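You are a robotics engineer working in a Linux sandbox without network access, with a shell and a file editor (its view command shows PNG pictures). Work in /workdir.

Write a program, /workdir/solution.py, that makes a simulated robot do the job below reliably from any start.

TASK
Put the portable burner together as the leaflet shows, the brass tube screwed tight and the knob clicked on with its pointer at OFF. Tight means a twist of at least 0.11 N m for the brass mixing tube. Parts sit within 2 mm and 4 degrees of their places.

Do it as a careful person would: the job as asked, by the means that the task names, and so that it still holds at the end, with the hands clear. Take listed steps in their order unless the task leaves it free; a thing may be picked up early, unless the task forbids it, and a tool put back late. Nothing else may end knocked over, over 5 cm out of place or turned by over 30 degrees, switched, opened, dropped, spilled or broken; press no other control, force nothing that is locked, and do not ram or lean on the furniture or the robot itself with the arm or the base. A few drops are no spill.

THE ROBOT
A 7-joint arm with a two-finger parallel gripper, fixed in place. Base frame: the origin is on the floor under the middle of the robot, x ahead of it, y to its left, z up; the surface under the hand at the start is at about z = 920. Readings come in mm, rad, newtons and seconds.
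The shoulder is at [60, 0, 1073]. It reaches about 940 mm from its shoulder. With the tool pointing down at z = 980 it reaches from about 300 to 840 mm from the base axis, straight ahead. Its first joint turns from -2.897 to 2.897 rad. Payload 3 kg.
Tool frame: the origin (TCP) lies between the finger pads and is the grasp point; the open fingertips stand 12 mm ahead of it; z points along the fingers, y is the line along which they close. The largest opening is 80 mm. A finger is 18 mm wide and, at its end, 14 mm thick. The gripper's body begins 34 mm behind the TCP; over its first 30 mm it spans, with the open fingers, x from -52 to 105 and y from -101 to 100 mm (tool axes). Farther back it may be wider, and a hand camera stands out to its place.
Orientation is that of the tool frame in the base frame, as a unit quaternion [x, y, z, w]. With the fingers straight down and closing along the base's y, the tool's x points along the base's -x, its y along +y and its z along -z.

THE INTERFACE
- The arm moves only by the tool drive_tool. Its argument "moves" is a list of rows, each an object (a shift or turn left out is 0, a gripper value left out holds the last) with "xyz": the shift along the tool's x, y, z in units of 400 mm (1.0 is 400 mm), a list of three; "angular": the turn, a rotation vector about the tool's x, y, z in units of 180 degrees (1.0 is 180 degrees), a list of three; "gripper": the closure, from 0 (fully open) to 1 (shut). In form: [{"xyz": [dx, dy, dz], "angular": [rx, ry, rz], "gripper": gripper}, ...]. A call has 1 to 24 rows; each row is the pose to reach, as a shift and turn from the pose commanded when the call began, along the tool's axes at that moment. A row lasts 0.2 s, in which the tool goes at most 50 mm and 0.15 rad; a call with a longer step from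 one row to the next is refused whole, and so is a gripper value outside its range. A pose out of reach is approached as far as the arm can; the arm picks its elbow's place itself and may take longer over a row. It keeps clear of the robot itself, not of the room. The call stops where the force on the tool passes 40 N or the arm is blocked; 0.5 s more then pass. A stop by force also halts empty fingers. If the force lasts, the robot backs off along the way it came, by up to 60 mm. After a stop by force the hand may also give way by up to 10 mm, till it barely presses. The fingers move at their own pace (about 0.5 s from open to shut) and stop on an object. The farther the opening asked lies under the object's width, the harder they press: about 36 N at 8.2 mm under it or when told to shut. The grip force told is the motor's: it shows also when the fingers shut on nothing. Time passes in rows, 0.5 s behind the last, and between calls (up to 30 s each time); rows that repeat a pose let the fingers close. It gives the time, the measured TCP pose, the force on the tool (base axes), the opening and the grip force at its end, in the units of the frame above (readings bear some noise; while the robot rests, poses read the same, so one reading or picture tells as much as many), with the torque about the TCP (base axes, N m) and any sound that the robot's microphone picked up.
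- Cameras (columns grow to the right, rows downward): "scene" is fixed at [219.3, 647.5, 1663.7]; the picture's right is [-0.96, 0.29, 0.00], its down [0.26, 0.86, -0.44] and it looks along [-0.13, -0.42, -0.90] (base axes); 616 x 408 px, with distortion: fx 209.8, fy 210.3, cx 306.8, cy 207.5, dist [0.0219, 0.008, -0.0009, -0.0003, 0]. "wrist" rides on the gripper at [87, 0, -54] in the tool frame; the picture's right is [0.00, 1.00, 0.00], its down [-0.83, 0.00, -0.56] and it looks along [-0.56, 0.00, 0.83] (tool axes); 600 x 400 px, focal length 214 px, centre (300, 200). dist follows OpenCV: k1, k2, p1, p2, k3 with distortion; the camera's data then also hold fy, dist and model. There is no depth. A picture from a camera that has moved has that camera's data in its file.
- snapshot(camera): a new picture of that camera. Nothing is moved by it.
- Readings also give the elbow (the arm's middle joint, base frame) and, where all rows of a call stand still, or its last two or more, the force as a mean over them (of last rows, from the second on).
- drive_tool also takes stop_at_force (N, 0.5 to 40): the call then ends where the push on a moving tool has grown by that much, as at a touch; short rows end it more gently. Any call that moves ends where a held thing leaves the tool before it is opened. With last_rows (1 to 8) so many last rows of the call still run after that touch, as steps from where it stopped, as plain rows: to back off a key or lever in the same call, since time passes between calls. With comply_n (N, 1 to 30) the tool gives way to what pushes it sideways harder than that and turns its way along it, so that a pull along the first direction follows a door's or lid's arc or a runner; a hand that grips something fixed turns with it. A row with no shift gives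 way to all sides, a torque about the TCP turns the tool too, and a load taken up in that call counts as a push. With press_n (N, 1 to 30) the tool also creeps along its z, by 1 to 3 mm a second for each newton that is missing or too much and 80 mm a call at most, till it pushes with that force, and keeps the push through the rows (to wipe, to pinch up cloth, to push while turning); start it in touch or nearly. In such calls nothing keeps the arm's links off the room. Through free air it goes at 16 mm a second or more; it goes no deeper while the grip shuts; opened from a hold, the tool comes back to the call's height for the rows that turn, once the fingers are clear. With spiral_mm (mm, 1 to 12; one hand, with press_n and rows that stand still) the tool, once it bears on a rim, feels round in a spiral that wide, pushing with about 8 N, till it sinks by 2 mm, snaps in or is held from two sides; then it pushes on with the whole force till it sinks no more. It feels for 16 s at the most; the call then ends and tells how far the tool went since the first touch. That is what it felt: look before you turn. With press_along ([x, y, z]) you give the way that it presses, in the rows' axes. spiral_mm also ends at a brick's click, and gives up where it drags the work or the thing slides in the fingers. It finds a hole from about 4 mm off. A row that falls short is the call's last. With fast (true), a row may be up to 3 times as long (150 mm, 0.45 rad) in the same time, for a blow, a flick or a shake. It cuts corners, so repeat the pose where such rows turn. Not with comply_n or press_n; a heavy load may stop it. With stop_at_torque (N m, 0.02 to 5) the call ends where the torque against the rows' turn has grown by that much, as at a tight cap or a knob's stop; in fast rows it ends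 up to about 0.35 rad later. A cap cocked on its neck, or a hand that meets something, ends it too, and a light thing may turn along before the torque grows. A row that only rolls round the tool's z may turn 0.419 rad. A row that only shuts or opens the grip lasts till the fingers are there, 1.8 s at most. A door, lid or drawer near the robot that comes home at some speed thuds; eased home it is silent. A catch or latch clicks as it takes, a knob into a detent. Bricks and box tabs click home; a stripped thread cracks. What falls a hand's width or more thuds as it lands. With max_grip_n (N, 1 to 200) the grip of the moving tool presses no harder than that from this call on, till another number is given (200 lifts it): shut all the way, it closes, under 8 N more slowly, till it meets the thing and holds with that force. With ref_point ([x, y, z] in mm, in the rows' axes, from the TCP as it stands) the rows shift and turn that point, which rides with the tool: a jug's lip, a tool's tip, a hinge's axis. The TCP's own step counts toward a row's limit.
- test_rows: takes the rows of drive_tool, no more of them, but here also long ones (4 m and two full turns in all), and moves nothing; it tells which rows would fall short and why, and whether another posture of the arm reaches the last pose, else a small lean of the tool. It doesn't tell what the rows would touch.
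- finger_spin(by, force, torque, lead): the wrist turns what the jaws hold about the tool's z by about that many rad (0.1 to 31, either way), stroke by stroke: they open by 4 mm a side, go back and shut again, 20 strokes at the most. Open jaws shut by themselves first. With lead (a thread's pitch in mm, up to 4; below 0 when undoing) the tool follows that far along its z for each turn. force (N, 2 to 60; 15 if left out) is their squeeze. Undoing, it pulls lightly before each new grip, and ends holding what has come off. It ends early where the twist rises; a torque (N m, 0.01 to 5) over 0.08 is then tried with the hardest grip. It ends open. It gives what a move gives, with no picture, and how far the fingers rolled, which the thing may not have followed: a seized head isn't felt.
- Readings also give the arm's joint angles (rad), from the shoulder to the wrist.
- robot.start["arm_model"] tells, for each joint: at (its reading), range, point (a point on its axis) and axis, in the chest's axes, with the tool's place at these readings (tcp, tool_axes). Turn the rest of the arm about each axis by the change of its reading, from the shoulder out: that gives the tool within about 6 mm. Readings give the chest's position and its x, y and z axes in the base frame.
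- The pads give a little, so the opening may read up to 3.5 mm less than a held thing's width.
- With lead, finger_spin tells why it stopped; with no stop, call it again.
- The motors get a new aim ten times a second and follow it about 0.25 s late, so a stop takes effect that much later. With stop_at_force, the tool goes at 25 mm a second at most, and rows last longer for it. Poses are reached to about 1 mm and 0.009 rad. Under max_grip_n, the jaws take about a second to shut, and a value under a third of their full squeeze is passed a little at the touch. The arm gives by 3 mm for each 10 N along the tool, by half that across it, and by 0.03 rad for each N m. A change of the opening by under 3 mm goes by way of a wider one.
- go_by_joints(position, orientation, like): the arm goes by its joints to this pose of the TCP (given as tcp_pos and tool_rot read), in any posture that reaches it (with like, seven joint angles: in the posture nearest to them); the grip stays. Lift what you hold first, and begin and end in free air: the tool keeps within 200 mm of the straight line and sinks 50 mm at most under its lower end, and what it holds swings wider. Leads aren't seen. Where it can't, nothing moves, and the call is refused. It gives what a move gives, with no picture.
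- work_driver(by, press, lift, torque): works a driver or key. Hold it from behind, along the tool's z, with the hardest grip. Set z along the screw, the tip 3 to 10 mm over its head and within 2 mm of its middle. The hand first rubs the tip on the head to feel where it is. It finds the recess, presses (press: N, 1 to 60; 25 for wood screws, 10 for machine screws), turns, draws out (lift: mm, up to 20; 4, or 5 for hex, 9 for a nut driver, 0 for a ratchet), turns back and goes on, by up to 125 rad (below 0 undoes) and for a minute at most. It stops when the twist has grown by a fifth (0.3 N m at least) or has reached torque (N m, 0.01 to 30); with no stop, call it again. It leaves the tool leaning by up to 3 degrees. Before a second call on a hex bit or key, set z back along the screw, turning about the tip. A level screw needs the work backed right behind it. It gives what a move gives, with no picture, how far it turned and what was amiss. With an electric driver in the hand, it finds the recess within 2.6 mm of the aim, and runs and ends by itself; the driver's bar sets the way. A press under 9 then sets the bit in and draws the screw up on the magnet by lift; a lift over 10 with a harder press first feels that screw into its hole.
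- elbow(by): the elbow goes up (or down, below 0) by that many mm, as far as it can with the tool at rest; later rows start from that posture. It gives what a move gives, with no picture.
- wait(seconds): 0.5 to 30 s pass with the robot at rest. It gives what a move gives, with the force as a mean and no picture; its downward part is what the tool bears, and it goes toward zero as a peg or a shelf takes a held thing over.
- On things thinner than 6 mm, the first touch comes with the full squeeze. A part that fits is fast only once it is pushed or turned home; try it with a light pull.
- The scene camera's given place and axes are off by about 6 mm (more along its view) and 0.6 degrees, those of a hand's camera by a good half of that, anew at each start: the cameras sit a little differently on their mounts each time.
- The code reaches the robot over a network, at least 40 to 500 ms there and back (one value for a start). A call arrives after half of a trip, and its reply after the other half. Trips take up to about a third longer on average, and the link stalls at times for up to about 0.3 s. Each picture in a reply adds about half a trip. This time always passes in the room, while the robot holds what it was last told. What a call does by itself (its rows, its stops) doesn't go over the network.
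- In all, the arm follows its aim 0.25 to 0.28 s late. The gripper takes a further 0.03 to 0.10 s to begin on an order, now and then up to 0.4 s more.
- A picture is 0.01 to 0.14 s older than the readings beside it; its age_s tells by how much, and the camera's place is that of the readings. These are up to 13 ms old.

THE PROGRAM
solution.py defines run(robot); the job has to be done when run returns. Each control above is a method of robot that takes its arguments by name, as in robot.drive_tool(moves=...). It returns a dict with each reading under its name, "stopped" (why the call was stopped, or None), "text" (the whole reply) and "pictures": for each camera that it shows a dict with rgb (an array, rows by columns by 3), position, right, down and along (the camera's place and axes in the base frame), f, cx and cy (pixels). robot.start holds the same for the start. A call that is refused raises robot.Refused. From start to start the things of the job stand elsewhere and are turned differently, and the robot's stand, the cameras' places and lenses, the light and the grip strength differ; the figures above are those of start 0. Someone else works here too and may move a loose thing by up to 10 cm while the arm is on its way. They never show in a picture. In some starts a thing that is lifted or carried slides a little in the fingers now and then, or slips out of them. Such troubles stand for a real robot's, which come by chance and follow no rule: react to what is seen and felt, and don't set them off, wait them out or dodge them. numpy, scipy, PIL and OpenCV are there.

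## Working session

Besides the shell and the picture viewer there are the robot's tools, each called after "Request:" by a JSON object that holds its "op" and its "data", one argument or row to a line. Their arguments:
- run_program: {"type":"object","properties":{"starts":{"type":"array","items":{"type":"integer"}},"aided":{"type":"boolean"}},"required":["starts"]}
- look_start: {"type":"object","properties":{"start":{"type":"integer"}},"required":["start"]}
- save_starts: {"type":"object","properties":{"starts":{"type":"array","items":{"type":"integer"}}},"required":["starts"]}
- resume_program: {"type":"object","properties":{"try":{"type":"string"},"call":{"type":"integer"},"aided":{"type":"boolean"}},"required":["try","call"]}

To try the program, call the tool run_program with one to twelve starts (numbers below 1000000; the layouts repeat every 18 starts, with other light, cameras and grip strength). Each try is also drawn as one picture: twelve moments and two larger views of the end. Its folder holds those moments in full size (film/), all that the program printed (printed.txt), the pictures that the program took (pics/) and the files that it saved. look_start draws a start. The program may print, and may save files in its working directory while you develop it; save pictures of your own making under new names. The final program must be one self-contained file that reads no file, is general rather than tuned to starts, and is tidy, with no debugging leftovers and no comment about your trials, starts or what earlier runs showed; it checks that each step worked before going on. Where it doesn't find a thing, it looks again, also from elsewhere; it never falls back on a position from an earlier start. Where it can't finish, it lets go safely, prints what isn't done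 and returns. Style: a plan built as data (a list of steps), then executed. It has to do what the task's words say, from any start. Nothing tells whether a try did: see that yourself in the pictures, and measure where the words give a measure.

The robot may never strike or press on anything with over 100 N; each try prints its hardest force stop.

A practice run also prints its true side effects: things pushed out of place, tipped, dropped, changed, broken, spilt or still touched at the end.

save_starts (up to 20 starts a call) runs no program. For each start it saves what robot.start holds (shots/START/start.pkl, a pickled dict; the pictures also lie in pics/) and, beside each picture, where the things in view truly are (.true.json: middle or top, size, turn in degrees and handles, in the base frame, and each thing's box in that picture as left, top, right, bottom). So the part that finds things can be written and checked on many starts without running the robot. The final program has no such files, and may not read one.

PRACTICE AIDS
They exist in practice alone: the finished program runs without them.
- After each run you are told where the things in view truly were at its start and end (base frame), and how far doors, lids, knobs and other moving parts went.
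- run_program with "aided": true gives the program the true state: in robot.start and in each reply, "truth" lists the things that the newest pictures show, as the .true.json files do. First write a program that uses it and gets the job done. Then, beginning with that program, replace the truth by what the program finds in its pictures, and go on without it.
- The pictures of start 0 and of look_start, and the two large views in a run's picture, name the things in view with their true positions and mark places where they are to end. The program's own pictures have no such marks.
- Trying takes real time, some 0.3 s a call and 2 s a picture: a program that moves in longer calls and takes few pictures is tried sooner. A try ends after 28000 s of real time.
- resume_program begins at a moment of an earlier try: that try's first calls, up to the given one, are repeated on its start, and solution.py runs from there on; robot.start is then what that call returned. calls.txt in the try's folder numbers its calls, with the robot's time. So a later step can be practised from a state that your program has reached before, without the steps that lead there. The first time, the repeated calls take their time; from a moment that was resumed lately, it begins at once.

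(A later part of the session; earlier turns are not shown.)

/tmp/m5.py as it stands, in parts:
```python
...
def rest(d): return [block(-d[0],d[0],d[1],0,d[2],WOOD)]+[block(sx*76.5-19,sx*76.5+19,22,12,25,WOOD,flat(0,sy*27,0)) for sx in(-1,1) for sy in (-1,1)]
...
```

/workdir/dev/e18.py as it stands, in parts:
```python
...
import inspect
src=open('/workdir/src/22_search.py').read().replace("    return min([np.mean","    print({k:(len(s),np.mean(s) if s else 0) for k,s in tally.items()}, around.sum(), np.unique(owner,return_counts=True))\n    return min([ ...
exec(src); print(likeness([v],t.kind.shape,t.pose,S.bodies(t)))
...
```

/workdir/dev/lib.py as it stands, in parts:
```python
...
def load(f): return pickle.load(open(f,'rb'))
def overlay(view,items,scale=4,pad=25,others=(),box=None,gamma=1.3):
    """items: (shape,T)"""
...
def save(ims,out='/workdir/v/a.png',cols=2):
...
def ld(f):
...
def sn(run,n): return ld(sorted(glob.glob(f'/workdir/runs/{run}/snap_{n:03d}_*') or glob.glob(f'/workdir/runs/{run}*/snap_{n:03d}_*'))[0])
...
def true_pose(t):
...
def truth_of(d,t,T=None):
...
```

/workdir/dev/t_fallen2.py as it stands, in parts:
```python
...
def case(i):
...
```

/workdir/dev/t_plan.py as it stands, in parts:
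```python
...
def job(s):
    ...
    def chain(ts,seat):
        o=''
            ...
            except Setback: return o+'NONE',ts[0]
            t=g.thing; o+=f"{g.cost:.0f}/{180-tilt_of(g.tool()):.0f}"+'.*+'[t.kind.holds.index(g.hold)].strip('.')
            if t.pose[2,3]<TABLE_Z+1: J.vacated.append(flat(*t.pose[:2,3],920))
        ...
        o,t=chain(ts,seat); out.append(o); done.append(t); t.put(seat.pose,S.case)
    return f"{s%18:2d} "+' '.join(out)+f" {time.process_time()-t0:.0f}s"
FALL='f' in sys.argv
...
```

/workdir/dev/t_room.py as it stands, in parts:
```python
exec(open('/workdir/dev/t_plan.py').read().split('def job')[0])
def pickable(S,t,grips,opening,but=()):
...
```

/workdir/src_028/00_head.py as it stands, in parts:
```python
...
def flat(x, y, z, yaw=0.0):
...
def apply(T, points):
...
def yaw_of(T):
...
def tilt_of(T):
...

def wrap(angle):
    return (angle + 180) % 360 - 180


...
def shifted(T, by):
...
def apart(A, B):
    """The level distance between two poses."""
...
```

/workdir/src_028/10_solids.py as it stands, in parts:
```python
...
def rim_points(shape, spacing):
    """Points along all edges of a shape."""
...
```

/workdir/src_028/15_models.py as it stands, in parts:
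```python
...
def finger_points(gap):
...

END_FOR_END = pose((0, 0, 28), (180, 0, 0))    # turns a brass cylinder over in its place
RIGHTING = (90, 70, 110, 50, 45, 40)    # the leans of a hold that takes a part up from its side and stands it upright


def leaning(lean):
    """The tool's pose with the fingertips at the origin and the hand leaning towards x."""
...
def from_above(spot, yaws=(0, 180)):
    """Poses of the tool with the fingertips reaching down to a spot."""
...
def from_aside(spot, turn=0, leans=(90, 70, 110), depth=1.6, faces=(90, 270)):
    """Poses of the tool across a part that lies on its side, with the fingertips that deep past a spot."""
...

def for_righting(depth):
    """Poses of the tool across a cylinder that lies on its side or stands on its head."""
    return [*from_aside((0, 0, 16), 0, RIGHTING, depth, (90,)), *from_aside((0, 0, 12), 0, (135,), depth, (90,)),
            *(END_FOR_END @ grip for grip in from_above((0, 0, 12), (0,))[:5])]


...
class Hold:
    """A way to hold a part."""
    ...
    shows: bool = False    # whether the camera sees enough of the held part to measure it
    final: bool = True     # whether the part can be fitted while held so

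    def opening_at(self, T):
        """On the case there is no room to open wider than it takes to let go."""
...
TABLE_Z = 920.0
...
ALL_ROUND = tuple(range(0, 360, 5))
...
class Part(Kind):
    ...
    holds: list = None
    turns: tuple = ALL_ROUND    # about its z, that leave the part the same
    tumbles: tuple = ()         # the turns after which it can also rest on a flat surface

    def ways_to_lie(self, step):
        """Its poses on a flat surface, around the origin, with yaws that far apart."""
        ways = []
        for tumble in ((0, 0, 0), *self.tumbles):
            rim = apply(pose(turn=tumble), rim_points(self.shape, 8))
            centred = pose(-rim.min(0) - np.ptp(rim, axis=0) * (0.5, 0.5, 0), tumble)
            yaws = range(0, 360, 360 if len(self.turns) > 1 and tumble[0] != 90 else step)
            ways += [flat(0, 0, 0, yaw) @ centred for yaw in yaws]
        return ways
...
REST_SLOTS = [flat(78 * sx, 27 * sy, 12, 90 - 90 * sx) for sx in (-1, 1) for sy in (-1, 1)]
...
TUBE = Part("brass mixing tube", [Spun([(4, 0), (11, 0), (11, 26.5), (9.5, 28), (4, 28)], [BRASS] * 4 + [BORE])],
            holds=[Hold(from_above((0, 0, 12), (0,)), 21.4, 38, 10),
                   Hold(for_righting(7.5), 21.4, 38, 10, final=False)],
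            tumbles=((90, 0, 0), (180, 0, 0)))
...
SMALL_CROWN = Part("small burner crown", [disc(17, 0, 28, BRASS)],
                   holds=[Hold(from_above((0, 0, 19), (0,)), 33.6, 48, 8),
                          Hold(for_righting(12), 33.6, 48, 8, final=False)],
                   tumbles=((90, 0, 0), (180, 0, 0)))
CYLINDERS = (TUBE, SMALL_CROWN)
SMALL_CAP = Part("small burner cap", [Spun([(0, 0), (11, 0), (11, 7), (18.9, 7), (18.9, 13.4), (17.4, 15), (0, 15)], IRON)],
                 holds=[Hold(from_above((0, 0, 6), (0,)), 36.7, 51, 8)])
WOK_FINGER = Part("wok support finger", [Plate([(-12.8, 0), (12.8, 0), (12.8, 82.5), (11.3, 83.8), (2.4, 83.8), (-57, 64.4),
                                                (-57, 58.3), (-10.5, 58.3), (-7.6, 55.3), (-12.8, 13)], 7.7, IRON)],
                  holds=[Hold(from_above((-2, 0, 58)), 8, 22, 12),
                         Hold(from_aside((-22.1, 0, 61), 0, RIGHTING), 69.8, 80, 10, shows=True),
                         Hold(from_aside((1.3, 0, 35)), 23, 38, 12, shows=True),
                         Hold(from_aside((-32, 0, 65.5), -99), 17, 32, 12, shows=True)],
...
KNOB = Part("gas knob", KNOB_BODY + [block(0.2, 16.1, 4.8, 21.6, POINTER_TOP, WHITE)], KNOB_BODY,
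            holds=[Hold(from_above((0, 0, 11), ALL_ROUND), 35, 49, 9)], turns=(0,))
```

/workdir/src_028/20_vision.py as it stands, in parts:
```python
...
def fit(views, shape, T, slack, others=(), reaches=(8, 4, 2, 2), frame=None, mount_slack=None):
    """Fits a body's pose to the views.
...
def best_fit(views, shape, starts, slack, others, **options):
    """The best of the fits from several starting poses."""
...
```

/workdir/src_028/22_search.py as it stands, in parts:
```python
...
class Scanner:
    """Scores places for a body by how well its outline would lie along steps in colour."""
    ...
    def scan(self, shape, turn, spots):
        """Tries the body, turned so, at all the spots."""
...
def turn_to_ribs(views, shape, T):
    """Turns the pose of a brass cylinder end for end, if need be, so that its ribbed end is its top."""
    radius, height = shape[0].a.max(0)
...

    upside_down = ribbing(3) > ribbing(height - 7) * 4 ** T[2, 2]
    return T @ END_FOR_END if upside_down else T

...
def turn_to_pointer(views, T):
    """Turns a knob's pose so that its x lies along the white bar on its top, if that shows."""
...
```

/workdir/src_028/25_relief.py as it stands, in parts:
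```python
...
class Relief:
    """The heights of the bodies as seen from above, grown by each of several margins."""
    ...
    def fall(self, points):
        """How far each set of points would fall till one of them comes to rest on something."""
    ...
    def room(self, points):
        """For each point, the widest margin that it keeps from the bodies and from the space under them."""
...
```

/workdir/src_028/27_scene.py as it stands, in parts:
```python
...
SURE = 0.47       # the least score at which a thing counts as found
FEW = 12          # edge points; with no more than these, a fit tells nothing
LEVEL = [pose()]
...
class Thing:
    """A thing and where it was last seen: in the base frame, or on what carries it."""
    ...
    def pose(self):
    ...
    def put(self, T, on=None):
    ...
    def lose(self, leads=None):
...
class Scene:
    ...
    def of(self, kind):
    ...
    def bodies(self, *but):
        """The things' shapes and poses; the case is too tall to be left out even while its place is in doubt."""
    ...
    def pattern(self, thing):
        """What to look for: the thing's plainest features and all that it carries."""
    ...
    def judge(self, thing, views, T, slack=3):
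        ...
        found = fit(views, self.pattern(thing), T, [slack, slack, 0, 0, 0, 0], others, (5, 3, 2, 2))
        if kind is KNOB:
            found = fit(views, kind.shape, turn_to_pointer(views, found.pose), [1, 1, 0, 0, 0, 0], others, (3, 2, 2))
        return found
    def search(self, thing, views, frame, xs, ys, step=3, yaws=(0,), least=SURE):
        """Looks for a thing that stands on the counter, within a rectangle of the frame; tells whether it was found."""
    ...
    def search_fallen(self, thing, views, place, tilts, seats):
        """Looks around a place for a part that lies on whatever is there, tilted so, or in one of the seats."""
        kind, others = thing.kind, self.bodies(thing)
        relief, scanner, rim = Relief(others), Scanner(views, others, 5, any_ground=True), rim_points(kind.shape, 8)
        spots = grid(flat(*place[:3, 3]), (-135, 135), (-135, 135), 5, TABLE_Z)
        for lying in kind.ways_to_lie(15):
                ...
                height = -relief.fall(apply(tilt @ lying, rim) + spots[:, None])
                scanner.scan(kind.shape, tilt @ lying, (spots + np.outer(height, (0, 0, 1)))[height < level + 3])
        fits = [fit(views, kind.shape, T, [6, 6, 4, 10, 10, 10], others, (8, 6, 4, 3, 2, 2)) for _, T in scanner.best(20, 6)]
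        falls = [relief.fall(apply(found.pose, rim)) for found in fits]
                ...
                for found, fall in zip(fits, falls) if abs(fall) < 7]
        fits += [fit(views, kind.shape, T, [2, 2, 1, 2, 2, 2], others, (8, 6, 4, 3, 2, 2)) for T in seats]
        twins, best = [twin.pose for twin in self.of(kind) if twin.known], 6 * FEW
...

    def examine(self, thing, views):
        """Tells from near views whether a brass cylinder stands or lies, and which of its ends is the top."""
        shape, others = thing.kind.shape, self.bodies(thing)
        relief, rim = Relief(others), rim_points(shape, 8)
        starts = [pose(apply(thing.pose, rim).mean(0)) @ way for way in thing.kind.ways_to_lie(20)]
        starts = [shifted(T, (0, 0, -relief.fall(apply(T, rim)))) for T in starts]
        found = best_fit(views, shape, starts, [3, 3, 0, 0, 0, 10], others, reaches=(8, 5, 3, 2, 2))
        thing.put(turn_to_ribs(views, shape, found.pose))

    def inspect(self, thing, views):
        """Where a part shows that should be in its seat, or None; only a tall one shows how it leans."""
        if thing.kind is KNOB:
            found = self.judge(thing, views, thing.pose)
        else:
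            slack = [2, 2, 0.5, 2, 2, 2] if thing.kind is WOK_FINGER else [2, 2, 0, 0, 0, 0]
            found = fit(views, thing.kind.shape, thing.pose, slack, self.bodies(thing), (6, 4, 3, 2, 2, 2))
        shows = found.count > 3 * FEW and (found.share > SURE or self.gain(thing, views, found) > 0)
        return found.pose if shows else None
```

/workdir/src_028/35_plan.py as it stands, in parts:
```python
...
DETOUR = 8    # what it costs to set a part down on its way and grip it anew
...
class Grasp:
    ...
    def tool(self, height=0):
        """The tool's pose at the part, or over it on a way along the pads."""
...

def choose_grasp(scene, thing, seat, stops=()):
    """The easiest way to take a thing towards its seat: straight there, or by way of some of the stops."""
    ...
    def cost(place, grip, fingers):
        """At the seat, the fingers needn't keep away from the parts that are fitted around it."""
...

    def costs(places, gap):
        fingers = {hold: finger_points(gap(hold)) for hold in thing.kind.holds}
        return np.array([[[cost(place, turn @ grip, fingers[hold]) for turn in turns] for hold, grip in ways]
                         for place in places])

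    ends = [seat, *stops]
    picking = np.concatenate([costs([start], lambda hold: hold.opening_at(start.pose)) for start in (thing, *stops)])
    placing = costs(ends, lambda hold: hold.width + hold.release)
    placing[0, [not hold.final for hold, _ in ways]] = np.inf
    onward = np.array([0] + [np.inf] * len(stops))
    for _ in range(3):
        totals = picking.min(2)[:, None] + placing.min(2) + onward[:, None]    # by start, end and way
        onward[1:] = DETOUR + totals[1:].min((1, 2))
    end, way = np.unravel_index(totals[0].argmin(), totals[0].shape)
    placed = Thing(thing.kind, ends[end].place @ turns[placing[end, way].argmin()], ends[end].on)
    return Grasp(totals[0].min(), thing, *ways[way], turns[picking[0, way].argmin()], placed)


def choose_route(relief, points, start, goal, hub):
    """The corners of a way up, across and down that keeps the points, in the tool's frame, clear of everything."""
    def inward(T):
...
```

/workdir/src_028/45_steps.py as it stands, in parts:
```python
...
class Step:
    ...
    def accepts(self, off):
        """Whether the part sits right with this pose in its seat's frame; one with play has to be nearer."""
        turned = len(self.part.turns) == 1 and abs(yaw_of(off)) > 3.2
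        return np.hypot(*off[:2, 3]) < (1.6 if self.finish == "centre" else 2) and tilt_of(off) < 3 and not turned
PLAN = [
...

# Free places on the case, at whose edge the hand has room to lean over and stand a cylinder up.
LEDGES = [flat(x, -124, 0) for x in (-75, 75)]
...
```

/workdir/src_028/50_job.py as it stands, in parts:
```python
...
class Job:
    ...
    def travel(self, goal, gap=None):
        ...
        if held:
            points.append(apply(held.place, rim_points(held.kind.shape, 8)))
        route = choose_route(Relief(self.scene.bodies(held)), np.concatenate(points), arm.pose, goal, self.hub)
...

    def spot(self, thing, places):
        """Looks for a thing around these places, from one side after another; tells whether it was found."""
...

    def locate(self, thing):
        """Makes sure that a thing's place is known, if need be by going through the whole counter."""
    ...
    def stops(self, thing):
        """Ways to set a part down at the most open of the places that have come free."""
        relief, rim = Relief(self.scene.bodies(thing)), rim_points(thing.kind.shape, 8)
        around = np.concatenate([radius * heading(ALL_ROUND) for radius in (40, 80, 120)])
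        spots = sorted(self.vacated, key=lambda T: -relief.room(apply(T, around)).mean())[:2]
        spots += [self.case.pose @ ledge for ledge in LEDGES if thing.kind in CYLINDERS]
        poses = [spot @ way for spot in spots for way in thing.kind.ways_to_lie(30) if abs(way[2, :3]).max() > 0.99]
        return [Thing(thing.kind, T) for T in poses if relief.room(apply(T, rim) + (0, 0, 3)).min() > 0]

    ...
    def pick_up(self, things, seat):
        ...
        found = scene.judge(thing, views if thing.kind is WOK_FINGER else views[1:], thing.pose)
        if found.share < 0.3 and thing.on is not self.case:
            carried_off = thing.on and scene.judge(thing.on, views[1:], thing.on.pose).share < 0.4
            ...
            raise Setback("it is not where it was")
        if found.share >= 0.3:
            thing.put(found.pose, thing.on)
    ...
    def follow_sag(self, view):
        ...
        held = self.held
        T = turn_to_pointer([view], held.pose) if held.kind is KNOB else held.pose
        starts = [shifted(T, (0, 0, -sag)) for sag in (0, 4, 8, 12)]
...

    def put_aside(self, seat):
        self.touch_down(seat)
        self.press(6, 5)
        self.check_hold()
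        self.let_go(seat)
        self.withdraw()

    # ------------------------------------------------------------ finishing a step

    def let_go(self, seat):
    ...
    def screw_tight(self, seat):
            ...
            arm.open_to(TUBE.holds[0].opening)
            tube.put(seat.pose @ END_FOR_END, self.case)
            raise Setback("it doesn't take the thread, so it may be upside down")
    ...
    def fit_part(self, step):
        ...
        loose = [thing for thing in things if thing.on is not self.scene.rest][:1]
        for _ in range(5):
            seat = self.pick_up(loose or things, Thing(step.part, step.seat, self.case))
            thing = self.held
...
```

```bash
cd /workdir; python3 - <<'E'
import re
def sub(f,a,b,n=1):
    s=open(f).read(); assert s.count(a)>=1,(f,a); 
    if n==1: assert s.count(a)==1,(f,a,s.count(a))
    open(f,'w').write(s.replace(a,b))
M='src/15_models.py'
sub(M,'''END_FOR_END = pose((0, 0, 28), (180, 0, 0))    # turns a brass cylinder over in its place
RIGHTING''','''RIGHTING''')
sub(M,'''def leaning(lean):''','''def end_for_end(height):
    """Turns a round part over in its place."""
    return pose((0, 0, height), (180, 0, 0))


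def leaning(lean):''')
sub(M,'''def for_righting(depth):
    """Poses of the tool across a cylinder that lies on its side or stands on its head."""
    return [*from_aside((0, 0, 16), 0, RIGHTING, depth, (90,)), *from_aside((0, 0, 12), 0, (135,), depth, (90,)),
            *(END_FOR_END @ grip for grip in from_above((0, 0, 12), (0,))[:5])]
''','''def canted(z, cants=(8, -8, 15, -15)):
    """Poses of the tool over a round part, with one end of the hand raised over what stands beside it."""
    return [pose((0, 0, z), (cant, 0, 0)) @ grip for cant in cants for grip in from_above((0, 0, 0), (0,))[::4]]


def for_cylinder(height, depth):
    """Poses of the tool across a cylinder that stands in a tight spot, lies on its side or stands on its head."""
    on_head = from_aside((0, 0, 16), 0, (45,), depth, (90,)) + from_above((0, 0, 12), (0,))[::2] + canted(13, (10, -10))
    return canted(13) + from_aside((0, 0, 16), 0, RIGHTING, depth, (90,)) + [end_for_end(height) @ T for T in on_head]


def for_cap():
    """Poses of the tool across a cap that stands in a tight spot or lies on its head."""
    on_head = from_aside((0, 0, 14.8), 0, (55, 50), 12, (90,)) + from_above((0, 0, 1.6), (0,))[:5]
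    return canted(7.5, (8, -8)) + [end_for_end(15) @ T for T in on_head]
''')
sub(M,'''    final: bool = True     # whether the part can be fitted while held so
''','''    final: bool = True     # whether the part can be fitted while held so
    keyed: bool = False    # whether it has to keep track of a pointer
''')
sub(M,'''    turns: tuple = ALL_ROUND    # about its z, that leave the part the same
    tumbles: tuple = ()         # the turns after which it can also rest on a flat surface

    def ways_to_lie(self, step):
        """Its poses on a flat surface, around the origin, with yaws that far apart."""
        ways = []
        for tumble in ((0, 0, 0), *self.tumbles):
            rim = apply(pose(turn=tumble), rim_points(self.shape, 8))
            centred = pose(-rim.min(0) - np.ptp(rim, axis=0) * (0.5, 0.5, 0), tumble)
            yaws = range(0, 360, 360 if len(self.turns) > 1 and tumble[0] != 90 else step)
''','''    turns: tuple = ALL_ROUND    # about its z, that leave its body the same
    tumbles: tuple = ()         # the turns after which it can also rest on a flat surface
    perches: tuple = ()         # the turns after which it would fall back onto its foot

    @property
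    def height(self):
        return self.shape[0].a[:, 1].max()

    def ways_to_lie(self, step, tumbles=None):
        """Its poses on a flat surface, around the origin, with yaws that far apart."""
        ways = []
        for tumble in ((0, 0, 0), *self.tumbles) if tumbles is None else tumbles:
            rim = apply(pose(turn=tumble), rim_points(self.shape[:1], 8))
            centred = pose(-rim.min(0) - np.ptp(rim, axis=0) * (0.5, 0.5, 0), tumble)
            yaws = range(0, 360, 360 if len(self.turns) > 1 and tumble[0] % 180 == 0 else step)
''')
sub(M,"Hold(for_righting(7.5), 21.4","Hold(for_cylinder(28, 7.5), 21.4")
sub(M,"Hold(for_righting(12), 33.6","Hold(for_cylinder(28, 12), 33.6")
sub(M,"CYLINDERS = (TUBE, SMALL_CROWN)\n","")
sub(M,"""holds=[Hold(from_above((0, 0, 6), (0,)), 36.7, 51, 8)])""","""holds=[Hold(from_above((0, 0, 6), (0,)), 36.7, 51, 8), Hold(for_cap(), 36.7, 51, 10, final=False)],
                 tumbles=((180, 0, 0),), perches=((75, 0, 0),))""")
sub(M,"""holds=[Hold(from_above((0, 0, 11), ALL_ROUND), 35, 49, 9)], turns=(0,))
""","""holds=[Hold(from_above((0, 0, 11), ALL_ROUND), 35, 49, 9, keyed=True),
                   Hold(for_cylinder(21.7, 12), 35, 49, 9, final=False)],
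            tumbles=((90, 0, 0), (180, 0, 0)))
SMALL_PARTS = (TUBE, SMALL_CROWN, SMALL_CAP, KNOB)
""")
S='src/22_search.py'
sub(S,'''    """Turns the pose of a brass cylinder end for end, if need be, so that its ribbed end is its top."""''','''    """Turns the pose of a brass cylinder end for end if ribs show at its foot; plainly so, if it stands."""''')
sub(S,'''4 ** T[2, 2]
    return T @ END_FOR_END if''','''4 ** abs(T[2, 2])
    return T @ end_for_end(height) if''')
C='src/27_scene.py'
sub(C,'''        if kind is KNOB:
            found = fit(views, kind.shape, turn''','''        if kind is KNOB and tilt_of(T) < 45:
            found = fit(views, kind.shape, turn''')
sub(C,'''        kind, others = thing.kind, self.bodies(thing)
        relief, scanner, rim = Relief(others), Scanner(views, others, 5, any_ground=True), rim_points(kind.shape, 8)
''','''        kind, shape, others = thing.kind, self.pattern(thing), self.bodies(thing)
        relief, scanner, rim = Relief(others), Scanner(views, others, 5, any_ground=True), rim_points(shape, 8)
''')
sub(C,"scanner.scan(kind.shape, tilt @ lying","scanner.scan(shape, tilt @ lying")
sub(C,"fits = [fit(views, kind.shape, T, [6, 6, 4","fits = [fit(views, shape, T, [6, 6, 4")
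sub(C,"fits += [fit(views, kind.shape, T, [2, 2, 1","fits += [fit(views, shape, T, [2, 2, 1")
s=open(C).read(); a=s.index("    def examine("); b=s.index("    def inspect(")
s=s[:a]+'''    def examine(self, thing, views):
        """Tells from near views how a small part lies and which of its ends is the top, or that it isn't there."""
        kind, others = thing.kind, self.bodies(thing)
        relief, rim = Relief(others), rim_points(kind.shape, 8)
        starts = [pose(apply(thing.pose, rim).mean(0)) @ way for way in kind.ways_to_lie(20)]
        starts = [shifted(T, (0, 0, -relief.fall(apply(T, rim)))) for T in starts]
        starts += [thing.pose] * (abs(thing.pose[2, :3]).max() < 0.99)
        found = best_fit(views, self.pattern(thing), starts, [3, 3, 0, 0, 0, 10], others, reaches=(8, 5, 3, 2, 2))
        T, ends = found.pose, [found.pose, found.pose @ end_for_end(kind.height)]
        if kind is KNOB:
            ends = [turn_to_pointer(views, end) for end in ends]
            T = best_fit(views, kind.shape, ends, [1, 1, 0, 0, 0, 0], others, reaches=(3, 2, 2)).pose
        elif kind is not SMALL_CAP:
            T = turn_to_ribs(views, kind.shape, max(ends, key=lambda end: end[:3, 2] @ thing.pose[:3, 2]))
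        thing.put(T) if found.share > SURE else thing.lose()

'''+s[b:]
open(C,'w').write(s)
P='src/35_plan.py'
s=open(P).read(); a=s.index("    def costs(places, gap):"); b=s.index("def choose_route(")
s=s[:a]+'''    def costs(places, gap):
        """By place and way: the cost with the part turned as suits best, and which turn that is."""
        fingers = {hold: finger_points(gap(hold)) for hold in thing.kind.holds}
        return np.array([[min((cost(place, turn @ grip, fingers[hold]), k) for k, turn in enumerate(turns[:1] if hold.keyed else turns))
                          for hold, grip in ways] for place in places]).transpose(2, 0, 1)

    starts, ends = [thing, *map(settled, stops)], [seat, *stops]
    picking, pick_turns = np.concatenate([costs([start], lambda hold: hold.opening_at(start.pose)) for start in starts], 1)
    placing, place_turns = costs(ends, lambda hold: hold.width + hold.release)
    placing[0, [not hold.final for hold, _ in ways]] = np.inf
    onward = np.array([0] + [np.inf] * len(stops))
    for _ in range(LEGS):
        totals = picking[:, None] + placing + onward[:, None]    # by start, end and way
        onward[1:] = DETOUR + totals[1:].min((1, 2))
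    end, way = np.unravel_index(totals[0].argmin(), totals[0].shape)
    placed = Thing(thing.kind, ends[end].place @ turns[int(place_turns[end, way])], ends[end].on)
    return Grasp(totals[0].min(), thing, *ways[way], turns[int(pick_turns[0, way])], placed)


'''+s[b:]
s=s.replace('''def choose_grasp(''','''def settled(stop):
    """A part at a stop once it is let go: from a perch it falls onto its foot."""
    return Thing(stop.kind, flat(*stop.pose[:2, 3], TABLE_Z)) if 10 < tilt_of(stop.pose) < 80 else stop


def choose_grasp(''').replace('''ALIKE =''','''LEGS = 4      # how often a part is gripped on its way, at the most
ALIKE =''')
open(P,'w').write(s)
sub('src/45_steps.py',"turned = len(self.part.turns) == 1 and","turned = self.part in (WOK_FINGER, KNOB) and")
sub('src/45_steps.py',"stand a cylinder up.","right a small part.")
J='src/50_job.py'
s=open(J).read(); a=s.index("    def spot("); b=s.index("    def locate(")
s=s[:a]+'''    def confirm(self, thing):
        """A small part looks much the same whichever way it lies, so it is looked at from near; tells whether it is there."""
        if thing.kind in SMALL_PARTS:
            self.scene.examine(thing, [self.look_at(thing.pose, side, thing.pose[2, 3] + 90) for side in SIDES])
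        return thing.known

    def find(self, thing, places):
        """Looks for a thing around these places, from one side after another; tells whether it was found."""
        scene, small, views = self.scene, isinstance(thing.kind, Part), [[] for _ in places]
        step, yaws = (3, (0,)) if small else (8, range(-90, 90, 6) if thing.place is None else range(-42, 43, 6))
        for side in SIDES:
            for place, taken in zip(places, views):
                taken.append(self.look_at(place, side))
                frame = flat(*place[:3, 3], 0 if thing.place is None else yaw_of(thing.pose))
                if thing.kind is not WOK_FINGER and scene.search(thing, taken, frame, (-150, 150), (-150, 150), step, yaws):
                    if self.confirm(thing):
                        return True
        seats = [self.case.pose @ step.seat for step in PLAN if step.part is thing.kind]
        if thing.kind is WOK_FINGER:
            seats = [slot @ tip for slot in seats + [scene.rest.pose @ slot for slot in REST_SLOTS] for tip in TIPS]
        return small and any(scene.search_fallen(thing, taken, place, tilts, seats) and self.confirm(thing)
                             for tilts in (LEVEL, ASKEW) for place, taken in zip(places, views))

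'''+s[b:]
open(J,'w').write(s)
sub(J,'''        relief, rim = Relief(self.scene.bodies(thing)), rim_points(thing.kind.shape, 8)
        around''','''        kind = thing.kind
        relief, rim = Relief(self.scene.bodies(thing)), rim_points(kind.shape, 8)
        around''')
sub(J,'''        spots += [self.case.pose @ ledge for ledge in LEDGES if thing.kind in CYLINDERS]
        poses = [spot @ way for spot in spots for way in thing.kind.ways_to_lie(30) if abs(way[2, :3]).max() > 0.99]
        return [Thing(thing.kind, T) for T''','''        ledges = [self.case.pose @ ledge for ledge in LEDGES if kind in SMALL_PARTS]
        poses = [spot @ way for spot in spots + ledges for way in kind.ways_to_lie(30) if abs(way[2, :3]).max() > 0.99]
        poses += [spot @ way for spot in spots for way in kind.ways_to_lie(30, kind.perches)]
        return [Thing(kind, T) for T''')
sub(J,"if held.kind is KNOB else held.pose","if self.hold.keyed else held.pose")
sub(J,'''    def put_aside(self, seat):
        self.touch_down(seat)''','''    def put_aside(self, seat):
        held = self.held
        self.touch_down(seat)''')
sub(J,'''        self.let_go(seat)
        self.withdraw()

''','''        self.let_go(seat)
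        self.withdraw()
        self.confirm(held)

''')
sub(J,"seat.pose @ END_FOR_END","seat.pose @ end_for_end(TUBE.height)")
sub(J,"        for _ in range(5):\n            seat = self.pick_up","        for _ in range(LEGS + 2):\n            seat = self.pick_up")
E
grep -n "END_FOR_END\|CYLINDERS\|\.turns" src/*.py
```

```text
src/15_models.py:138:            yaws = range(0, 360, 360 if len(self.turns) > 1 and tumble[0] % 180 == 0 else step)
src/35_plan.py:49:    turns = [flat(0, 0, 0, turn) for turn in thing.kind.turns]
src/50_job.py:258:                    held.put(found.pose @ flat(0, 0, 0, swing * (len(held.kind.turns) > 1)), self.arm)
src/50_job.py:421:                     for stop in self.stops(held) or [self.source] for turn in held.kind.turns]
```

```bash
cd /workdir; export OMP_NUM_THREADS=1 OPENBLAS_NUM_THREADS=1; grep -n "rim_points" src/*.py | cut -c1-190; python3 - <<'E'
def sub(f,a,b,n=1):
    s=open(f).read(); assert s.count(a)==n,(f,a,s.count(a))
    open(f,'w').write(s.replace(a,b))
M='src/15_models.py'
sub(M,'''    def ways_to_lie(''','''    @property
    def rim(self):
        return rim_points(self.shape[:1], 8)

    def ways_to_lie(''')
sub(M,"rim_points(self.shape[:1], 8))\n            centred","self.rim)\n            centred")
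C='src/27_scene.py'
sub(C,"any_ground=True), rim_points(shape, 8)","any_ground=True), kind.rim")
sub(C,"Relief(others), rim_points(kind.shape, 8)","Relief(others), kind.rim")
J='src/50_job.py'
sub(J,"rim_points(held.kind.shape, 8)","held.kind.rim")
sub(J,'''        kind = thing.kind
        relief, rim = Relief(self.scene.bodies(thing)), rim_points(kind.shape, 8)
''','''        kind, relief = thing.kind, Relief(self.scene.bodies(thing))
''')
sub(J,"relief.room(apply(T, rim) + (0, 0, 3))","relief.room(apply(T, kind.rim) + (0, 0, 3))")
E
cat > dev/t_exam.py <<'E'
exec(open('/workdir/dev/lib.py').read())
import re
def job(run):
    out=[]; F=sorted(glob.glob(f'/workdir/runs/{run}/snap*.pkl'))
    for a,b in zip(F,F[1:]):
        if 'approach' in a and 'pick_up-' in b:
            da,db=ld(a),ld(b); S=db['scene']
            c=[t for t in S.things if t.kind in SMALL_PARTS and t.known and t.on is None and apart(t.pose,db['view'].tool)<25]
            if not c: continue
            t=c[0]; u=truth_of(db,t)
            if not u: continue
            global LF
            LF=[]; T0=t.pose; S.examine(t,[da['view'],db['view']])
            ok=t.known and abs(tilt_of(t.pose)-u['tilt'])<20
            out.append((ok,run,b.split('_')[2],t.kind.name,u['tilt'],round(tilt_of(t.pose)),[[ (round(f.share,2),f.count,round(tilt_of(f.pose))) for f in sorted(L,key=lambda f:-f.evidence)[:2]] for L in LF],round(apart(t.pose,true_pose(u)),1),round(wrap(yaw_of(t.pose)-yaw_of(true_pose(u))))))
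    return out
def best_fit(views,shape,starts,slack,others,**o):
    L=[fit(views,shape,T,slack,others,**o) for T in starts]; LF.append(L); return max(L,key=lambda f:f.evidence)
from multiprocessing import Pool
runs=[r.split('/')[-1] for p in sys.argv[1:] for r in sorted(glob.glob(f'/workdir/runs/{p}'))]
with Pool(2) as p: R=sum(p.map(job,runs,1),[])
pickle.dump(R,open('/tmp/exam.pkl','wb'))
print(len(R),sum(r[0] for r in R))
for r in R:
    if not r[0] or r[4]>20: print(*r)
E
time python3 dev/t_exam.py '028_*' '024_*'
```

```text
src/10_solids.py:102:def rim_points(shape, spacing):
src/15_models.py:38:    rim_points([disc(46, -270, -100, HIDDEN)], 12)])      # wrist
src/15_models.py:136:            rim = apply(pose(turn=tumble), rim_points(self.shape[:1], 8))
src/22_search.py:62:        corners = view.pixels(apply(T, rim_points(shape, 20)))
src/25_relief.py:12:            rim = apply(T, rim_points(shape, 5))
src/27_scene.py:98:        relief, scanner, rim = Relief(others), Scanner(views, others, 5, any_ground=True), rim_points(shape, 8)
src/27_scene.py:131:        relief, rim = Relief(others), rim_points(kind.shape, 8)
src/50_job.py:40:            points.append(apply(held.place, rim_points(held.kind.shape, 8)))
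src/50_job.py:152:        relief, rim = Relief(self.scene.bodies(thing)), rim_points(kind.shape, 8)multiprocessing.pool.RemoteTraceback: 
"""
Traceback (most recent call last):
  File "/workdir/dev/t_exam.py", line 13, in job
    LF=[]; T0=t.pose; S.examine(t,[da['view'],db['view']])
                      ~~~~~~~~~^^^^^^^^^^^^^^^^^^^^^^^^^^^
  File "/workdir/src/27_scene.py", line 134, in examine
    starts += [thing.pose] * (abs(thing.pose[2, :3]).max() < 0.99)
              ~~~~~~~~~~~~~^~~~~~~~~~~~~~~~~~~~~~~~~~~~~~~~~~~~~~~
TypeError: can't multiply sequence by non-int of type 'numpy.bool'
"""

The above exception was the direct cause of the following exception:

Traceback (most recent call last):
  File "/workdir/dev/t_exam.py", line 21, in <module>
    with Pool(2) as p: R=sum(p.map(job,runs,1),[])
                             ~~~~~^^^^^^^^^^^^
TypeError: can't multiply sequence by non-int of type 'numpy.bool'

real	0m2.453s
user	0m3.623s
sys	0m0.489s
```

```bash
cd /workdir; export OMP_NUM_THREADS=1 OPENBLAS_NUM_THREADS=1; python3 - <<'E'
def sub(f,a,b,n=1):
    s=open(f).read(); assert s.count(a)==n,(f,a,s.count(a))
    open(f,'w').write(s.replace(a,b))
sub('src/00_head.py','''def wrap(''','''def askew(T):
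    """Whether none of a pose's axes is upright."""
    return abs(T[2, :3]).max() < 0.99


def wrap(''')
sub('src/27_scene.py',"starts += [thing.pose] * (abs(thing.pose[2, :3]).max() < 0.99)","starts += [thing.pose] if askew(thing.pose) else []")
sub('src/50_job.py',"if abs(way[2, :3]).max() > 0.99]","if not askew(way)]")
sub('src/35_plan.py',"if 10 < tilt_of(stop.pose) < 80 else stop","if askew(stop.pose) else stop")
E
time python3 dev/t_exam.py '028_*' '024_*'
```

```text
122 120
True 028_start41 273 gas knob 180 180 [[(np.float64(0.68), 136, 180), (np.float64(0.65), 144, 0)], [(np.float64(0.69), 136, 180), (np.float64(0.52), 192, 0)]] 0.7 122
True 028_start41 369 gas knob 180 180 [[(np.float64(0.95), 136, 180), (np.float64(0.76), 141, 0)], [(np.float64(0.96), 136, 180), (np.float64(0.6), 195, 0)]] 0.4 78
True 028_start41 403 gas knob 180 180 [[(np.float64(0.93), 138, 180), (np.float64(0.83), 141, 0)], [(np.float64(0.93), 138, 180), (np.float64(0.69), 173, 0)]] 0.5 138
True 028_start41 438 gas knob 180 180 [[(np.float64(0.94), 136, 180), (np.float64(0.69), 142, 0)], [(np.float64(0.93), 137, 180), (np.float64(0.56), 196, 0)]] 0.2 -12
True 028_start74 128 small burner crown 90 90 [[(np.float64(0.76), 166, 90), (np.float64(0.75), 166, 90)]] 13.0 0
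True 028_start74 149 small burner crown 90 90 [[(np.float64(0.81), 148, 90), (np.float64(0.81), 147, 90)]] 14.1 180
True 028_start74 176 small burner crown 90 90 [[(np.float64(0.91), 169, 90), (np.float64(0.91), 169, 90)]] 14.6 0
True 028_start74 195 small burner crown 90 90 [[(np.float64(0.82), 125, 90), (np.float64(0.81), 124, 90)]] 15.1 1
False 028_start74 218 small burner crown 0 0 [[(np.float64(0.34), 141, 0), (np.float64(0.34), 141, 180)]] 94.2 18
True 028_start8 153 small burner cap 180 180 [[(np.float64(0.94), 131, 180), (np.float64(0.51), 140, 0)]] 0.3 -9
True 028_start8 183 small burner cap 180 180 [[(np.float64(0.98), 130, 180), (np.float64(0.68), 134, 0)]] 0.2 -36
True 024_start3 134 small burner crown 90 90 [[(np.float64(0.65), 110, 90), (np.float64(0.61), 152, 90)]] 14.5 3
True 024_start3 145 small burner crown 90 90 [[(np.float64(0.75), 169, 90), (np.float64(0.74), 168, 90)]] 13.8 -180
True 024_start3 161 small burner crown 90 90 [[(np.float64(0.55), 157, 90), (np.float64(0.54), 167, 90)]] 14.2 2
True 024_start3 174 small burner crown 90 90 [[(np.float64(0.56), 159, 90), (np.float64(0.54), 159, 90)]] 15.1 -173
True 024_start3 191 small burner crown 90 90 [[(np.float64(0.63), 95, 90), (np.float64(0.62), 96, 90)]] 10.8 91
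True 024_start3 198 small burner crown 90 90 [[(np.float64(0.75), 100, 90), (np.float64(0.75), 102, 90)]] 12.1 91
True 024_start3 205 small burner crown 90 90 [[(np.float64(0.57), 166, 90), (np.float64(0.55), 159, 90)]] 16.1 -86
False 024_start50 020 brass mixing tube 0 90 [[(np.float64(0.64), 154, 90), (np.float64(0.6), 136, 0)]] 12.0 -3
real	0m57.131s
user	1m48.042s
sys	0m1.785s
```

```bash
cd /workdir; export OMP_NUM_THREADS=1 OPENBLAS_NUM_THREADS=1; sed -i 's/\[\[ (round(f.share,2),f.count,round(tilt_of(f.pose))) for f in sorted(L,key=lambda f:-f.evidence)\[:2\]\] for L in LF\]/[{k:max([(round(f.evidence),round(float(f.share),2)) for f in L if abs(tilt_of(f.pose)-k)<30],default=None) for k in (0,90,180)} for L in LF]/' dev/t_exam.py; python3 dev/t_exam.py '028_*' '024_*' '020_*' '027_*' >/dev/null; python3 - <<'E'
import pickle,numpy as np
R=pickle.load(open('/tmp/exam.pkl','rb'))
for n in ('brass mixing tube','small burner crown','small burner cap','gas knob'):
    print(n)
    for tilt in (0,90,180):
        r=[x for x in R if x[3]==n and abs(x[4]-tilt)<20]
        if not r: continue
        def m(x):
            d=x[6][-1] if n=='gas knob' and tilt!=90 else x[6][0]; mine=d[tilt] or (0,0)
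            if n[0]=='b' or 'crown' in n: alt=d[90] if tilt!=90 else max(d[0],d[180]); mine=mine if tilt==90 else max(d[0],d[180])
            else: alt=max([v for k,v in d.items() if k!=tilt and v],default=(0,0))
            return (mine[0]-alt[0],mine[0],mine[1])
        print('  ',tilt,len(r),sorted(map(m,r))[:7], 'minshare',min(m(x)[2] for x in r))
print([x[:6] for x in R if not x[0]])
print('knob yaw',sorted(abs(x[-1]) for x in R if x[3]=='gas knob' and x[4]<9)[-5:])
print('knob body',sorted(max(x[6][0][0],x[6][0][180])[0]-x[6][0][90][0] for x in R if x[3]=='gas knob')[:6], sorted(max(x[6][0][0],x[6][0][180])[1] for x in R if x[3]=='gas knob')[:6])
E
```

```text
brass mixing tube
   0 52 [(-16, 28, 0.6), (4, -17, 0.4), (10, 16, 0.59), (26, 31, 0.61), (27, 22, 0.62), (28, 46, 0.67), (32, 35, 0.63)] minshare 0.4
   90 11 [(62, 55, 0.69), (63, 41, 0.66), (70, 32, 0.61), (89, 65, 0.76), (104, 105, 0.83), (106, 78, 0.77), (114, 95, 0.93)] minshare 0.61
   180 2 [(110, 114, 0.88), (143, 136, 0.94)] minshare 0.88
small burner crown
   0 45 [(3, 20, 0.57), (8, 28, 0.6), (14, -45, 0.34), (42, 39, 0.64), (48, 81, 0.8), (56, 62, 0.72), (64, 53, 0.77)] minshare 0.34
   90 19 [(18, 25, 0.63), (22, 22, 0.57), (37, 19, 0.56), (46, 50, 0.75), (53, 17, 0.55), (62, 46, 0.66), (70, 78, 0.73)] minshare 0.55
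   180 2 [(119, 104, 0.87), (131, 119, 0.91)] minshare 0.87
small burner cap
   0 37 [(10, -10, 0.46), (43, 41, 0.65), (57, 78, 0.79), (58, 92, 0.83), (59, 74, 0.76), (65, 41, 0.65), (67, 26, 0.6)] minshare 0.46
   180 2 [(78, 126, 0.98), (111, 115, 0.94)] minshare 0.94
gas knob
   0 35 [(23, 160, 0.95), (36, 165, 0.93), (39, 171, 0.93), (42, 178, 0.95), (45, 161, 0.98), (46, 176, 0.94), (49, 178, 0.96)] minshare 0.91
   180 4 [(44, 52, 0.69), (53, 118, 0.93), (85, 124, 0.96), (95, 119, 0.93)] minshare 0.69
[(False, '028_start74', '218', 'small burner crown', 0, 0), (np.False_, '024_start50', '020', 'brass mixing tube', 0, 90), (False, '020_start67', '135', 'small burner cap', 0, 0), (False, '027_start2', '019', 'brass mixing tube', 0, 0), (np.False_, '027_start2', '075', 'brass mixing tube', 180, 0), (np.False_, '027_start5', '072', 'brass mixing tube', 180, 0)]
knob yaw [1, 1, 1, 1, 1]
knob body [51, 105, 115, 125, 131, 136] [0.68, 0.86, 0.92, 0.92, 0.92, 0.93]
```

```bash
cd /workdir; export OMP_NUM_THREADS=1 OPENBLAS_NUM_THREADS=1; cat > /tmp/a.py <<'E'
exec(open('/workdir/dev/lib.py').read())
ims=[]
for run,n in (('020_start67',135),('027_start2',19),('024_start50',20)):
    da,db=sn(run,n-2),sn(run,n); S=db['scene']
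    t=[t for t in S.things if t.kind in SMALL_PARTS and t.known and t.on is None and apart(t.pose,db['view'].tool)<25][0]
    V=[da['view'],db['view']]; o=S.bodies(t); T=true_pose(truth_of(db,t))
    print(run,(t.pose-T)[:3,3])
    for vs in (V[:1],V[1:],V):
        for sl in ([3,3,0,0,0,10],[3,3,2,0,0,10]):
            f=fit(vs,t.kind.shape,t.pose,sl,o,(8,5,3,2,2)); print('  ',len(vs),sl[2],(f.pose-T)[:3,3],round(f.share,2),f.count)
    for v in V: ims.append(overlay(v,[(t.kind.shape,T)],260,12,o))
save(ims,cols=6)
E
python3 /tmp/a.py
```

```text
020_start67 [75.47 30.39  0.  ]
   1 0 [74.92 29.75  0.  ] 1.0 64
   1 2 [74.89 29.89  0.35] 1.0 64
   1 0 [75.47 30.39  0.  ] 0.0 71
   1 2 [75.47 30.39  0.  ] 0.0 71
   2 0 [74.92 29.75  0.  ] 0.47 136
   2 2 [74.89 29.89  0.35] 0.47 135
027_start2 [-0.04  0.04  0.  ]
   1 0 [-2.15 -0.26  0.  ] 0.77 35
   1 2 [-1.99 -0.62  0.1 ] 0.71 35
   1 0 [-0.01 -0.97  0.  ] 0.69 54
   1 2 [ 0.03 -1.11 -0.62] 0.7 54
   2 0 [-0.18 -1.12  0.  ] 0.46 87
   2 2 [ 0.02 -1.46 -0.72] 0.54 87
024_start50 [ 2.01 -0.94  0.  ]
   1 0 [ 2.03 -1.49  0.  ] 0.64 56
   1 2 [ 2.09 -1.5  -0.47] 0.64 56
   1 0 [0.7 0.5 0. ] 0.68 76
   1 2 [ 0.52 -0.19  0.59] 0.71 78
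   2 0 [0.46 0.34 0.  ] 0.6 132
   2 2 [ 0.39 -0.24  0.63] 0.61 134
```

View /workdir/v/a.png

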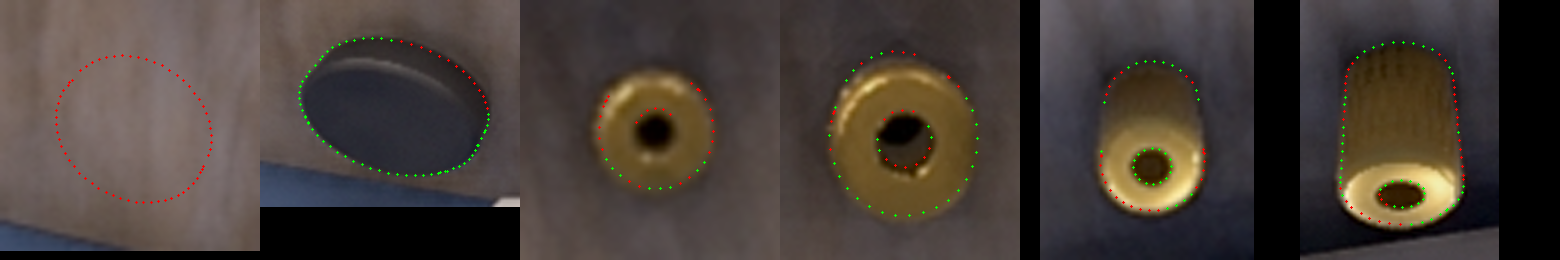

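```bash
cd /workdir; export OMP_NUM_THREADS=1 OPENBLAS_NUM_THREADS=1; python3 - <<'E'
def sub(f,a,b,n=1):
    s=open(f).read(); assert s.count(a)==n,(f,a,s.count(a))
    open(f,'w').write(s.replace(a,b))
C='src/27_scene.py'
sub(C,"FEW = 12 ","FAINT = 0.3       # the least score at which it counts as still there\nFEW = 12 ")
sub(C,'''        found = best_fit(views, self.pattern(thing), starts, [3, 3, 0, 0, 0, 10], others, reaches=(8, 5, 3, 2, 2))
''','''        fits = [fit(views, self.pattern(thing), T, [3, 3, 0, 0, 0, 10], others, (8, 5, 3, 2, 2)) for T in starts]
        found = max(fits, key=lambda found: found.evidence + 2 * FEW * abs(found.pose[:3, 2] @ thing.pose[:3, 2]))
''')
sub(C,"        thing.put(T) if found.share > SURE else thing.lose()\n","        if found.share > FAINT:\n            thing.put(T)\n        else:\n            thing.lose()\n")
J='src/50_job.py'
sub(J,"found.share < 0.3 and","found.share < FAINT and")
sub(J,"found.share >= 0.3:","found.share >= FAINT:")
E
cat > dev/t_roll.py <<'E'
exec(open('/workdir/dev/t_plan.py').read().split('def job')[0])
CASES={'t':(TUBE,(0,1,2)),'s':(SMALL_CROWN,(0,1)),'c':(SMALL_CAP,(1,1,1)),'k':(KNOB,(0,1))}
WANT=dict(CASES[a] for a in sys.argv[1])
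def job(s):
    S=scene(s); out=[]; J=Job.__new__(Job); J.scene=S; J.case=S.case; rng=np.random.default_rng(s); t0=time.process_time(); J.vacated=[]; woks=S.of(WOK_FINGER)
    for st in PLAN:
        kind=st.part; seat=Thing(kind,st.seat,S.case); t=woks.pop() if kind is WOK_FINGER else S.of(kind)[0]
        if kind is not WOK_FINGER: J.vacated.append(flat(*t.pose[:2,3],920))
        home=t.pose
        for flip in WANT.get(kind,()):
            R=Relief(S.bodies(t)); W=kind.ways_to_lie(15,((90,0,0),)); rim=kind.rim; keep=list(J.vacated)
            while flip<2:
                a=rng.random(); at=a*home[:2,3]+(1-a)*seat.pose[:2,3]+rng.normal(0,50,2); T=flat(*at,0)@(end_for_end(kind.height) if flip else W[rng.integers(24)])
                T=shifted(T,(0,0,-R.fall(apply(T,rim)))); low=apply(T,rim)[:,2].min()
                if min(abs(low-np.array([920,978])))<1.5 and R.room(apply(T,rim)+(0,0,3*(low>960))).min()>0: break
            if flip==2: T=seat.pose@end_for_end(28); low=999
            t.put(T); o='c' if low>960 else 't'; o+='F'*flip
            for k in range(6):
                try: g=J.easiest([t],seat)
                except Setback: o+='NONE'; break
                o+=f"{g.cost:.0f}/{180-tilt_of(g.tool()):.0f}"
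                if t.pose[2,3]<TABLE_Z+1: J.vacated.append(flat(*t.pose[:2,3],920))
                if g.seat.on: break
                o+=f":{180-tilt_of(g.seat.pose@g.grip):.0f}"+('~' if askew(g.seat.pose) else 'v' if tilt_of(g.seat.pose)>135 else '>' if tilt_of(g.seat.pose)>45 else '^')
                t.put(settled(g.seat).pose)
            out.append(o); J.vacated=keep
        t.put(seat.pose,S.case)
    return f"{s%18:2d} "+'  '.join(out)+f" {time.process_time()-t0:.0f}s"
from multiprocessing import Pool
with Pool(2) as p:
    for r in p.imap(job,[int(a) for a in sys.argv[2:]] or range(18,36)): print(r,flush=True)
E
time python3 dev/t_roll.py c 18 19 20 21 22 23 24 25
```

```text
 0 cFNONE  tFNONE  cF64/55:50~8/0 42s
 1 cFNONE  tFNONE  tFNONE 42s
 2 tFNONE  cFNONE  tFNONE 41s
 3 tFNONE  cFNONE  cFNONE 41s
 4 tFNONE  tFNONE  tFNONE 36s
 5 tFNONE  cFNONE  cF72/55:50~8/0 43s
 6 tFNONE  tFNONE  tFNONE 43s
 7 tFNONE  cFNONE  tFNONE 42s
real	2m49.704s
user	5m28.767s
sys	0m2.903s
```

```bash
cd /workdir; export OMP_NUM_THREADS=1 OPENBLAS_NUM_THREADS=1; cat > /tmp/a.py <<'E'
exec(open('/workdir/dev/lib.py').read())
for T in from_aside((0,0,14.8),0,(55,50),12,(90,)):
    P=apply(T,finger_points(37)); low=P[P[:,2].argmin()]; print(low, 180-tilt_of(T), T[:3,3])
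E
python3 /tmp/a.py
```

```text
[-18.5   -1.68   1.41] 54.999999999999986 [ 0.    2.99 15.67]
[23.17 -1.68  1.41] 54.999999999999986 [ 0.    2.99 15.67]
[-18.5   -0.43   1.6 ] 50.0 [ 0.    2.98 16.21]
[27.83 -0.43  1.6 ] 50.0 [ 0.    2.98 16.21]
```

```bash
cd /workdir; export OMP_NUM_THREADS=1 OPENBLAS_NUM_THREADS=1; sed -i 's/from_aside((0, 0, 14.8), 0, (55, 50), 12, (90,)) + from_above((0, 0, 1.6), (0,))\[:5\]/from_aside((0, 0, 15.5), 0, (54.5,), 12, (90,)) + from_above((0, 0, 2.1), (0,))[:7]/' src/15_models.py; time python3 dev/t_roll.py c
```

```text
 0 cF114/0:0v71/54:50~8/0  tF106/15:15v71/54:50~8/0  cF64/54:50~8/0 76s
 1 cF103/54:50~8/0  tF108/10:10v76/54:50~8/0  tF107/10:10v76/54:50~8/0 77s
 2 tF110/10:10v74/54:50~8/0  cF71/54:50~8/0  tF104/0:0v74/54:50~8/0 74s
 3 tF102/0:0v72/54:50~8/0  cF115/5:5v72/54:50~8/0  cF71/54:50~8/0 76s
 4 tF105/15:15v71/54:50~8/0  tF108/0:0v71/54:50~8/0  tF112/0:0v71/54:50~8/0 79s
 5 tF107/15:15v71/54:50~8/0  cF72/54:50~8/0  cF71/54:50~8/0 61s
 6 tF102/5:5v72/54:50~8/0  tF103/5:5v72/54:50~8/0  tF107/15:15v72/55:50~8/0 90s
 7 tF103/5:5v72/54:50~8/0  cF117/0:0v72/54:50~8/0  tF102/5:5v72/54:50~8/0 88s
 8 tF103/10:10v72/54:50~8/0  tF109/5:5v72/54:50~8/0  tF106/15:15v72/54:50~8/0 90s
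 9 tF107/10:10v71/54:50~8/0  cF115/5:5v71/54:50~8/0  tF115/0:0v71/54:50~8/0 90s
10 tF101/5:5v71/54:50~8/0  tF101/0:0v71/54:50~8/0  tF105/5:5v71/54:50~8/0 88s
11 tF109/15:15v75/54:50~8/0  tF114/15:15v75/54:50~8/0  tF105/0:0v75/54:50~8/0 89s
12 tF113/10:10v71/54:50~8/0  cF115/5:5v71/54:50~8/0  tFNONE 79s
13 tF102/5:5v72/54:50~8/0  tF107/15:15v72/54:50~8/0  cF80/54:50~8/0 78s
Still running in the background as job /tmp/bash_jobs.1000/69a4b49e0716 (pid 4619).
```

```bash
cat /tmp/bash_jobs.1000/69a4b49e0716/stdout | tail -6; cat /tmp/bash_jobs.1000/69a4b49e0716/rc; cd /workdir; diff -r src_028 src | grep -c '^[<>]'; grep -n "for_cap" -A4 src/15_models.py | head -8
```

```text
12 tF113/10:10v71/54:50~8/0  cF115/5:5v71/54:50~8/0  tFNONE 79s
13 tF102/5:5v72/54:50~8/0  tF107/15:15v72/54:50~8/0  cF80/54:50~8/0 78s
14 tFNONE  tFNONE  cF75/54:50~8/0 46s
15 cF72/54:50~8/0  cF72/54:50~8/0  tF101/0:0v71/54:50~8/0 62s
16 cF65/54:50~8/0  tF127/10:10v71/54:50~8/0  tFNONE 62s
17 cF114/0:0v71/54:50~8/0  tFNONE  tF126/5:5v71/54:50~8/0 80s
0
182
78:def for_cap():
79-    """Poses of the tool across a cap that stands in a tight spot or lies on its head."""
80-    on_head = from_aside((0, 0, 15.5), 0, (54.5,), 12, (90,)) + from_above((0, 0, 2.1), (0,))[:7]
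81-    return canted(7.5, (8, -8)) + [end_for_end(15) @ T for T in on_head]
82-
--
186:                 holds=[Hold(from_above((0, 0, 6), (0,)), 36.7, 51, 8), Hold(for_cap(), 36.7, 51, 10, final=False)],
187-                 tumbles=((180, 0, 0),), perches=((75, 0, 0),))
```

```bash
cd /workdir; export OMP_NUM_THREADS=1 OPENBLAS_NUM_THREADS=1; timeout 560 python3 dev/t_roll.py tk 18 21 22 26 29 32
```

```text
 0 cNONE  tFNONE  cFF183/0:0v152/45:45>88/40:50^24/0  t81/20:20>53/50:40^10/5  tF165/10:10v132/45:45>81/20:20>53/50:40^10/5 133s
 3 t91/0:0>75/40:50^24/0  tF154/45:45>74/45:45^22/0  cFF167/0:0v137/45:45>74/45:45^22/0  tNONE  tF159/10:10v135/45:45>83/20:20>55/50:40^11/5 145s
 4 c77/50:40^22/0  cF140/45:45>73/50:40^22/0  cFF162/0:0v133/45:45>79/50:40^22/0  t80/40:50^32/10:10^11/5  tF145/45:45>100/0:5>54/50:40^10/5 136s
 8 tNONE  tF174/10:10v152/45:45>88/40:50^24/0  cFF183/0:0v152/45:45>88/40:50^24/0  c136/45:45>82/20:20>54/50:40^11/5  tF157/10:10v134/45:45>82/20:20>54/50:40^11/5 167s
11 cNONE  cF142/45:45>75/50:40^23/10  cFF174/0:0v142/45:45>75/50:40^23/10  t87/20:20>57/50:40^11/0  tFNONE 101s
14 tNONE  cF150/45:45>77/50:40^24/10  cFF183/10:10v150/45:45>77/50:40^24/10  tNONE  cF149/45:45>98/20:20>65/50:40^15/0 112s
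```

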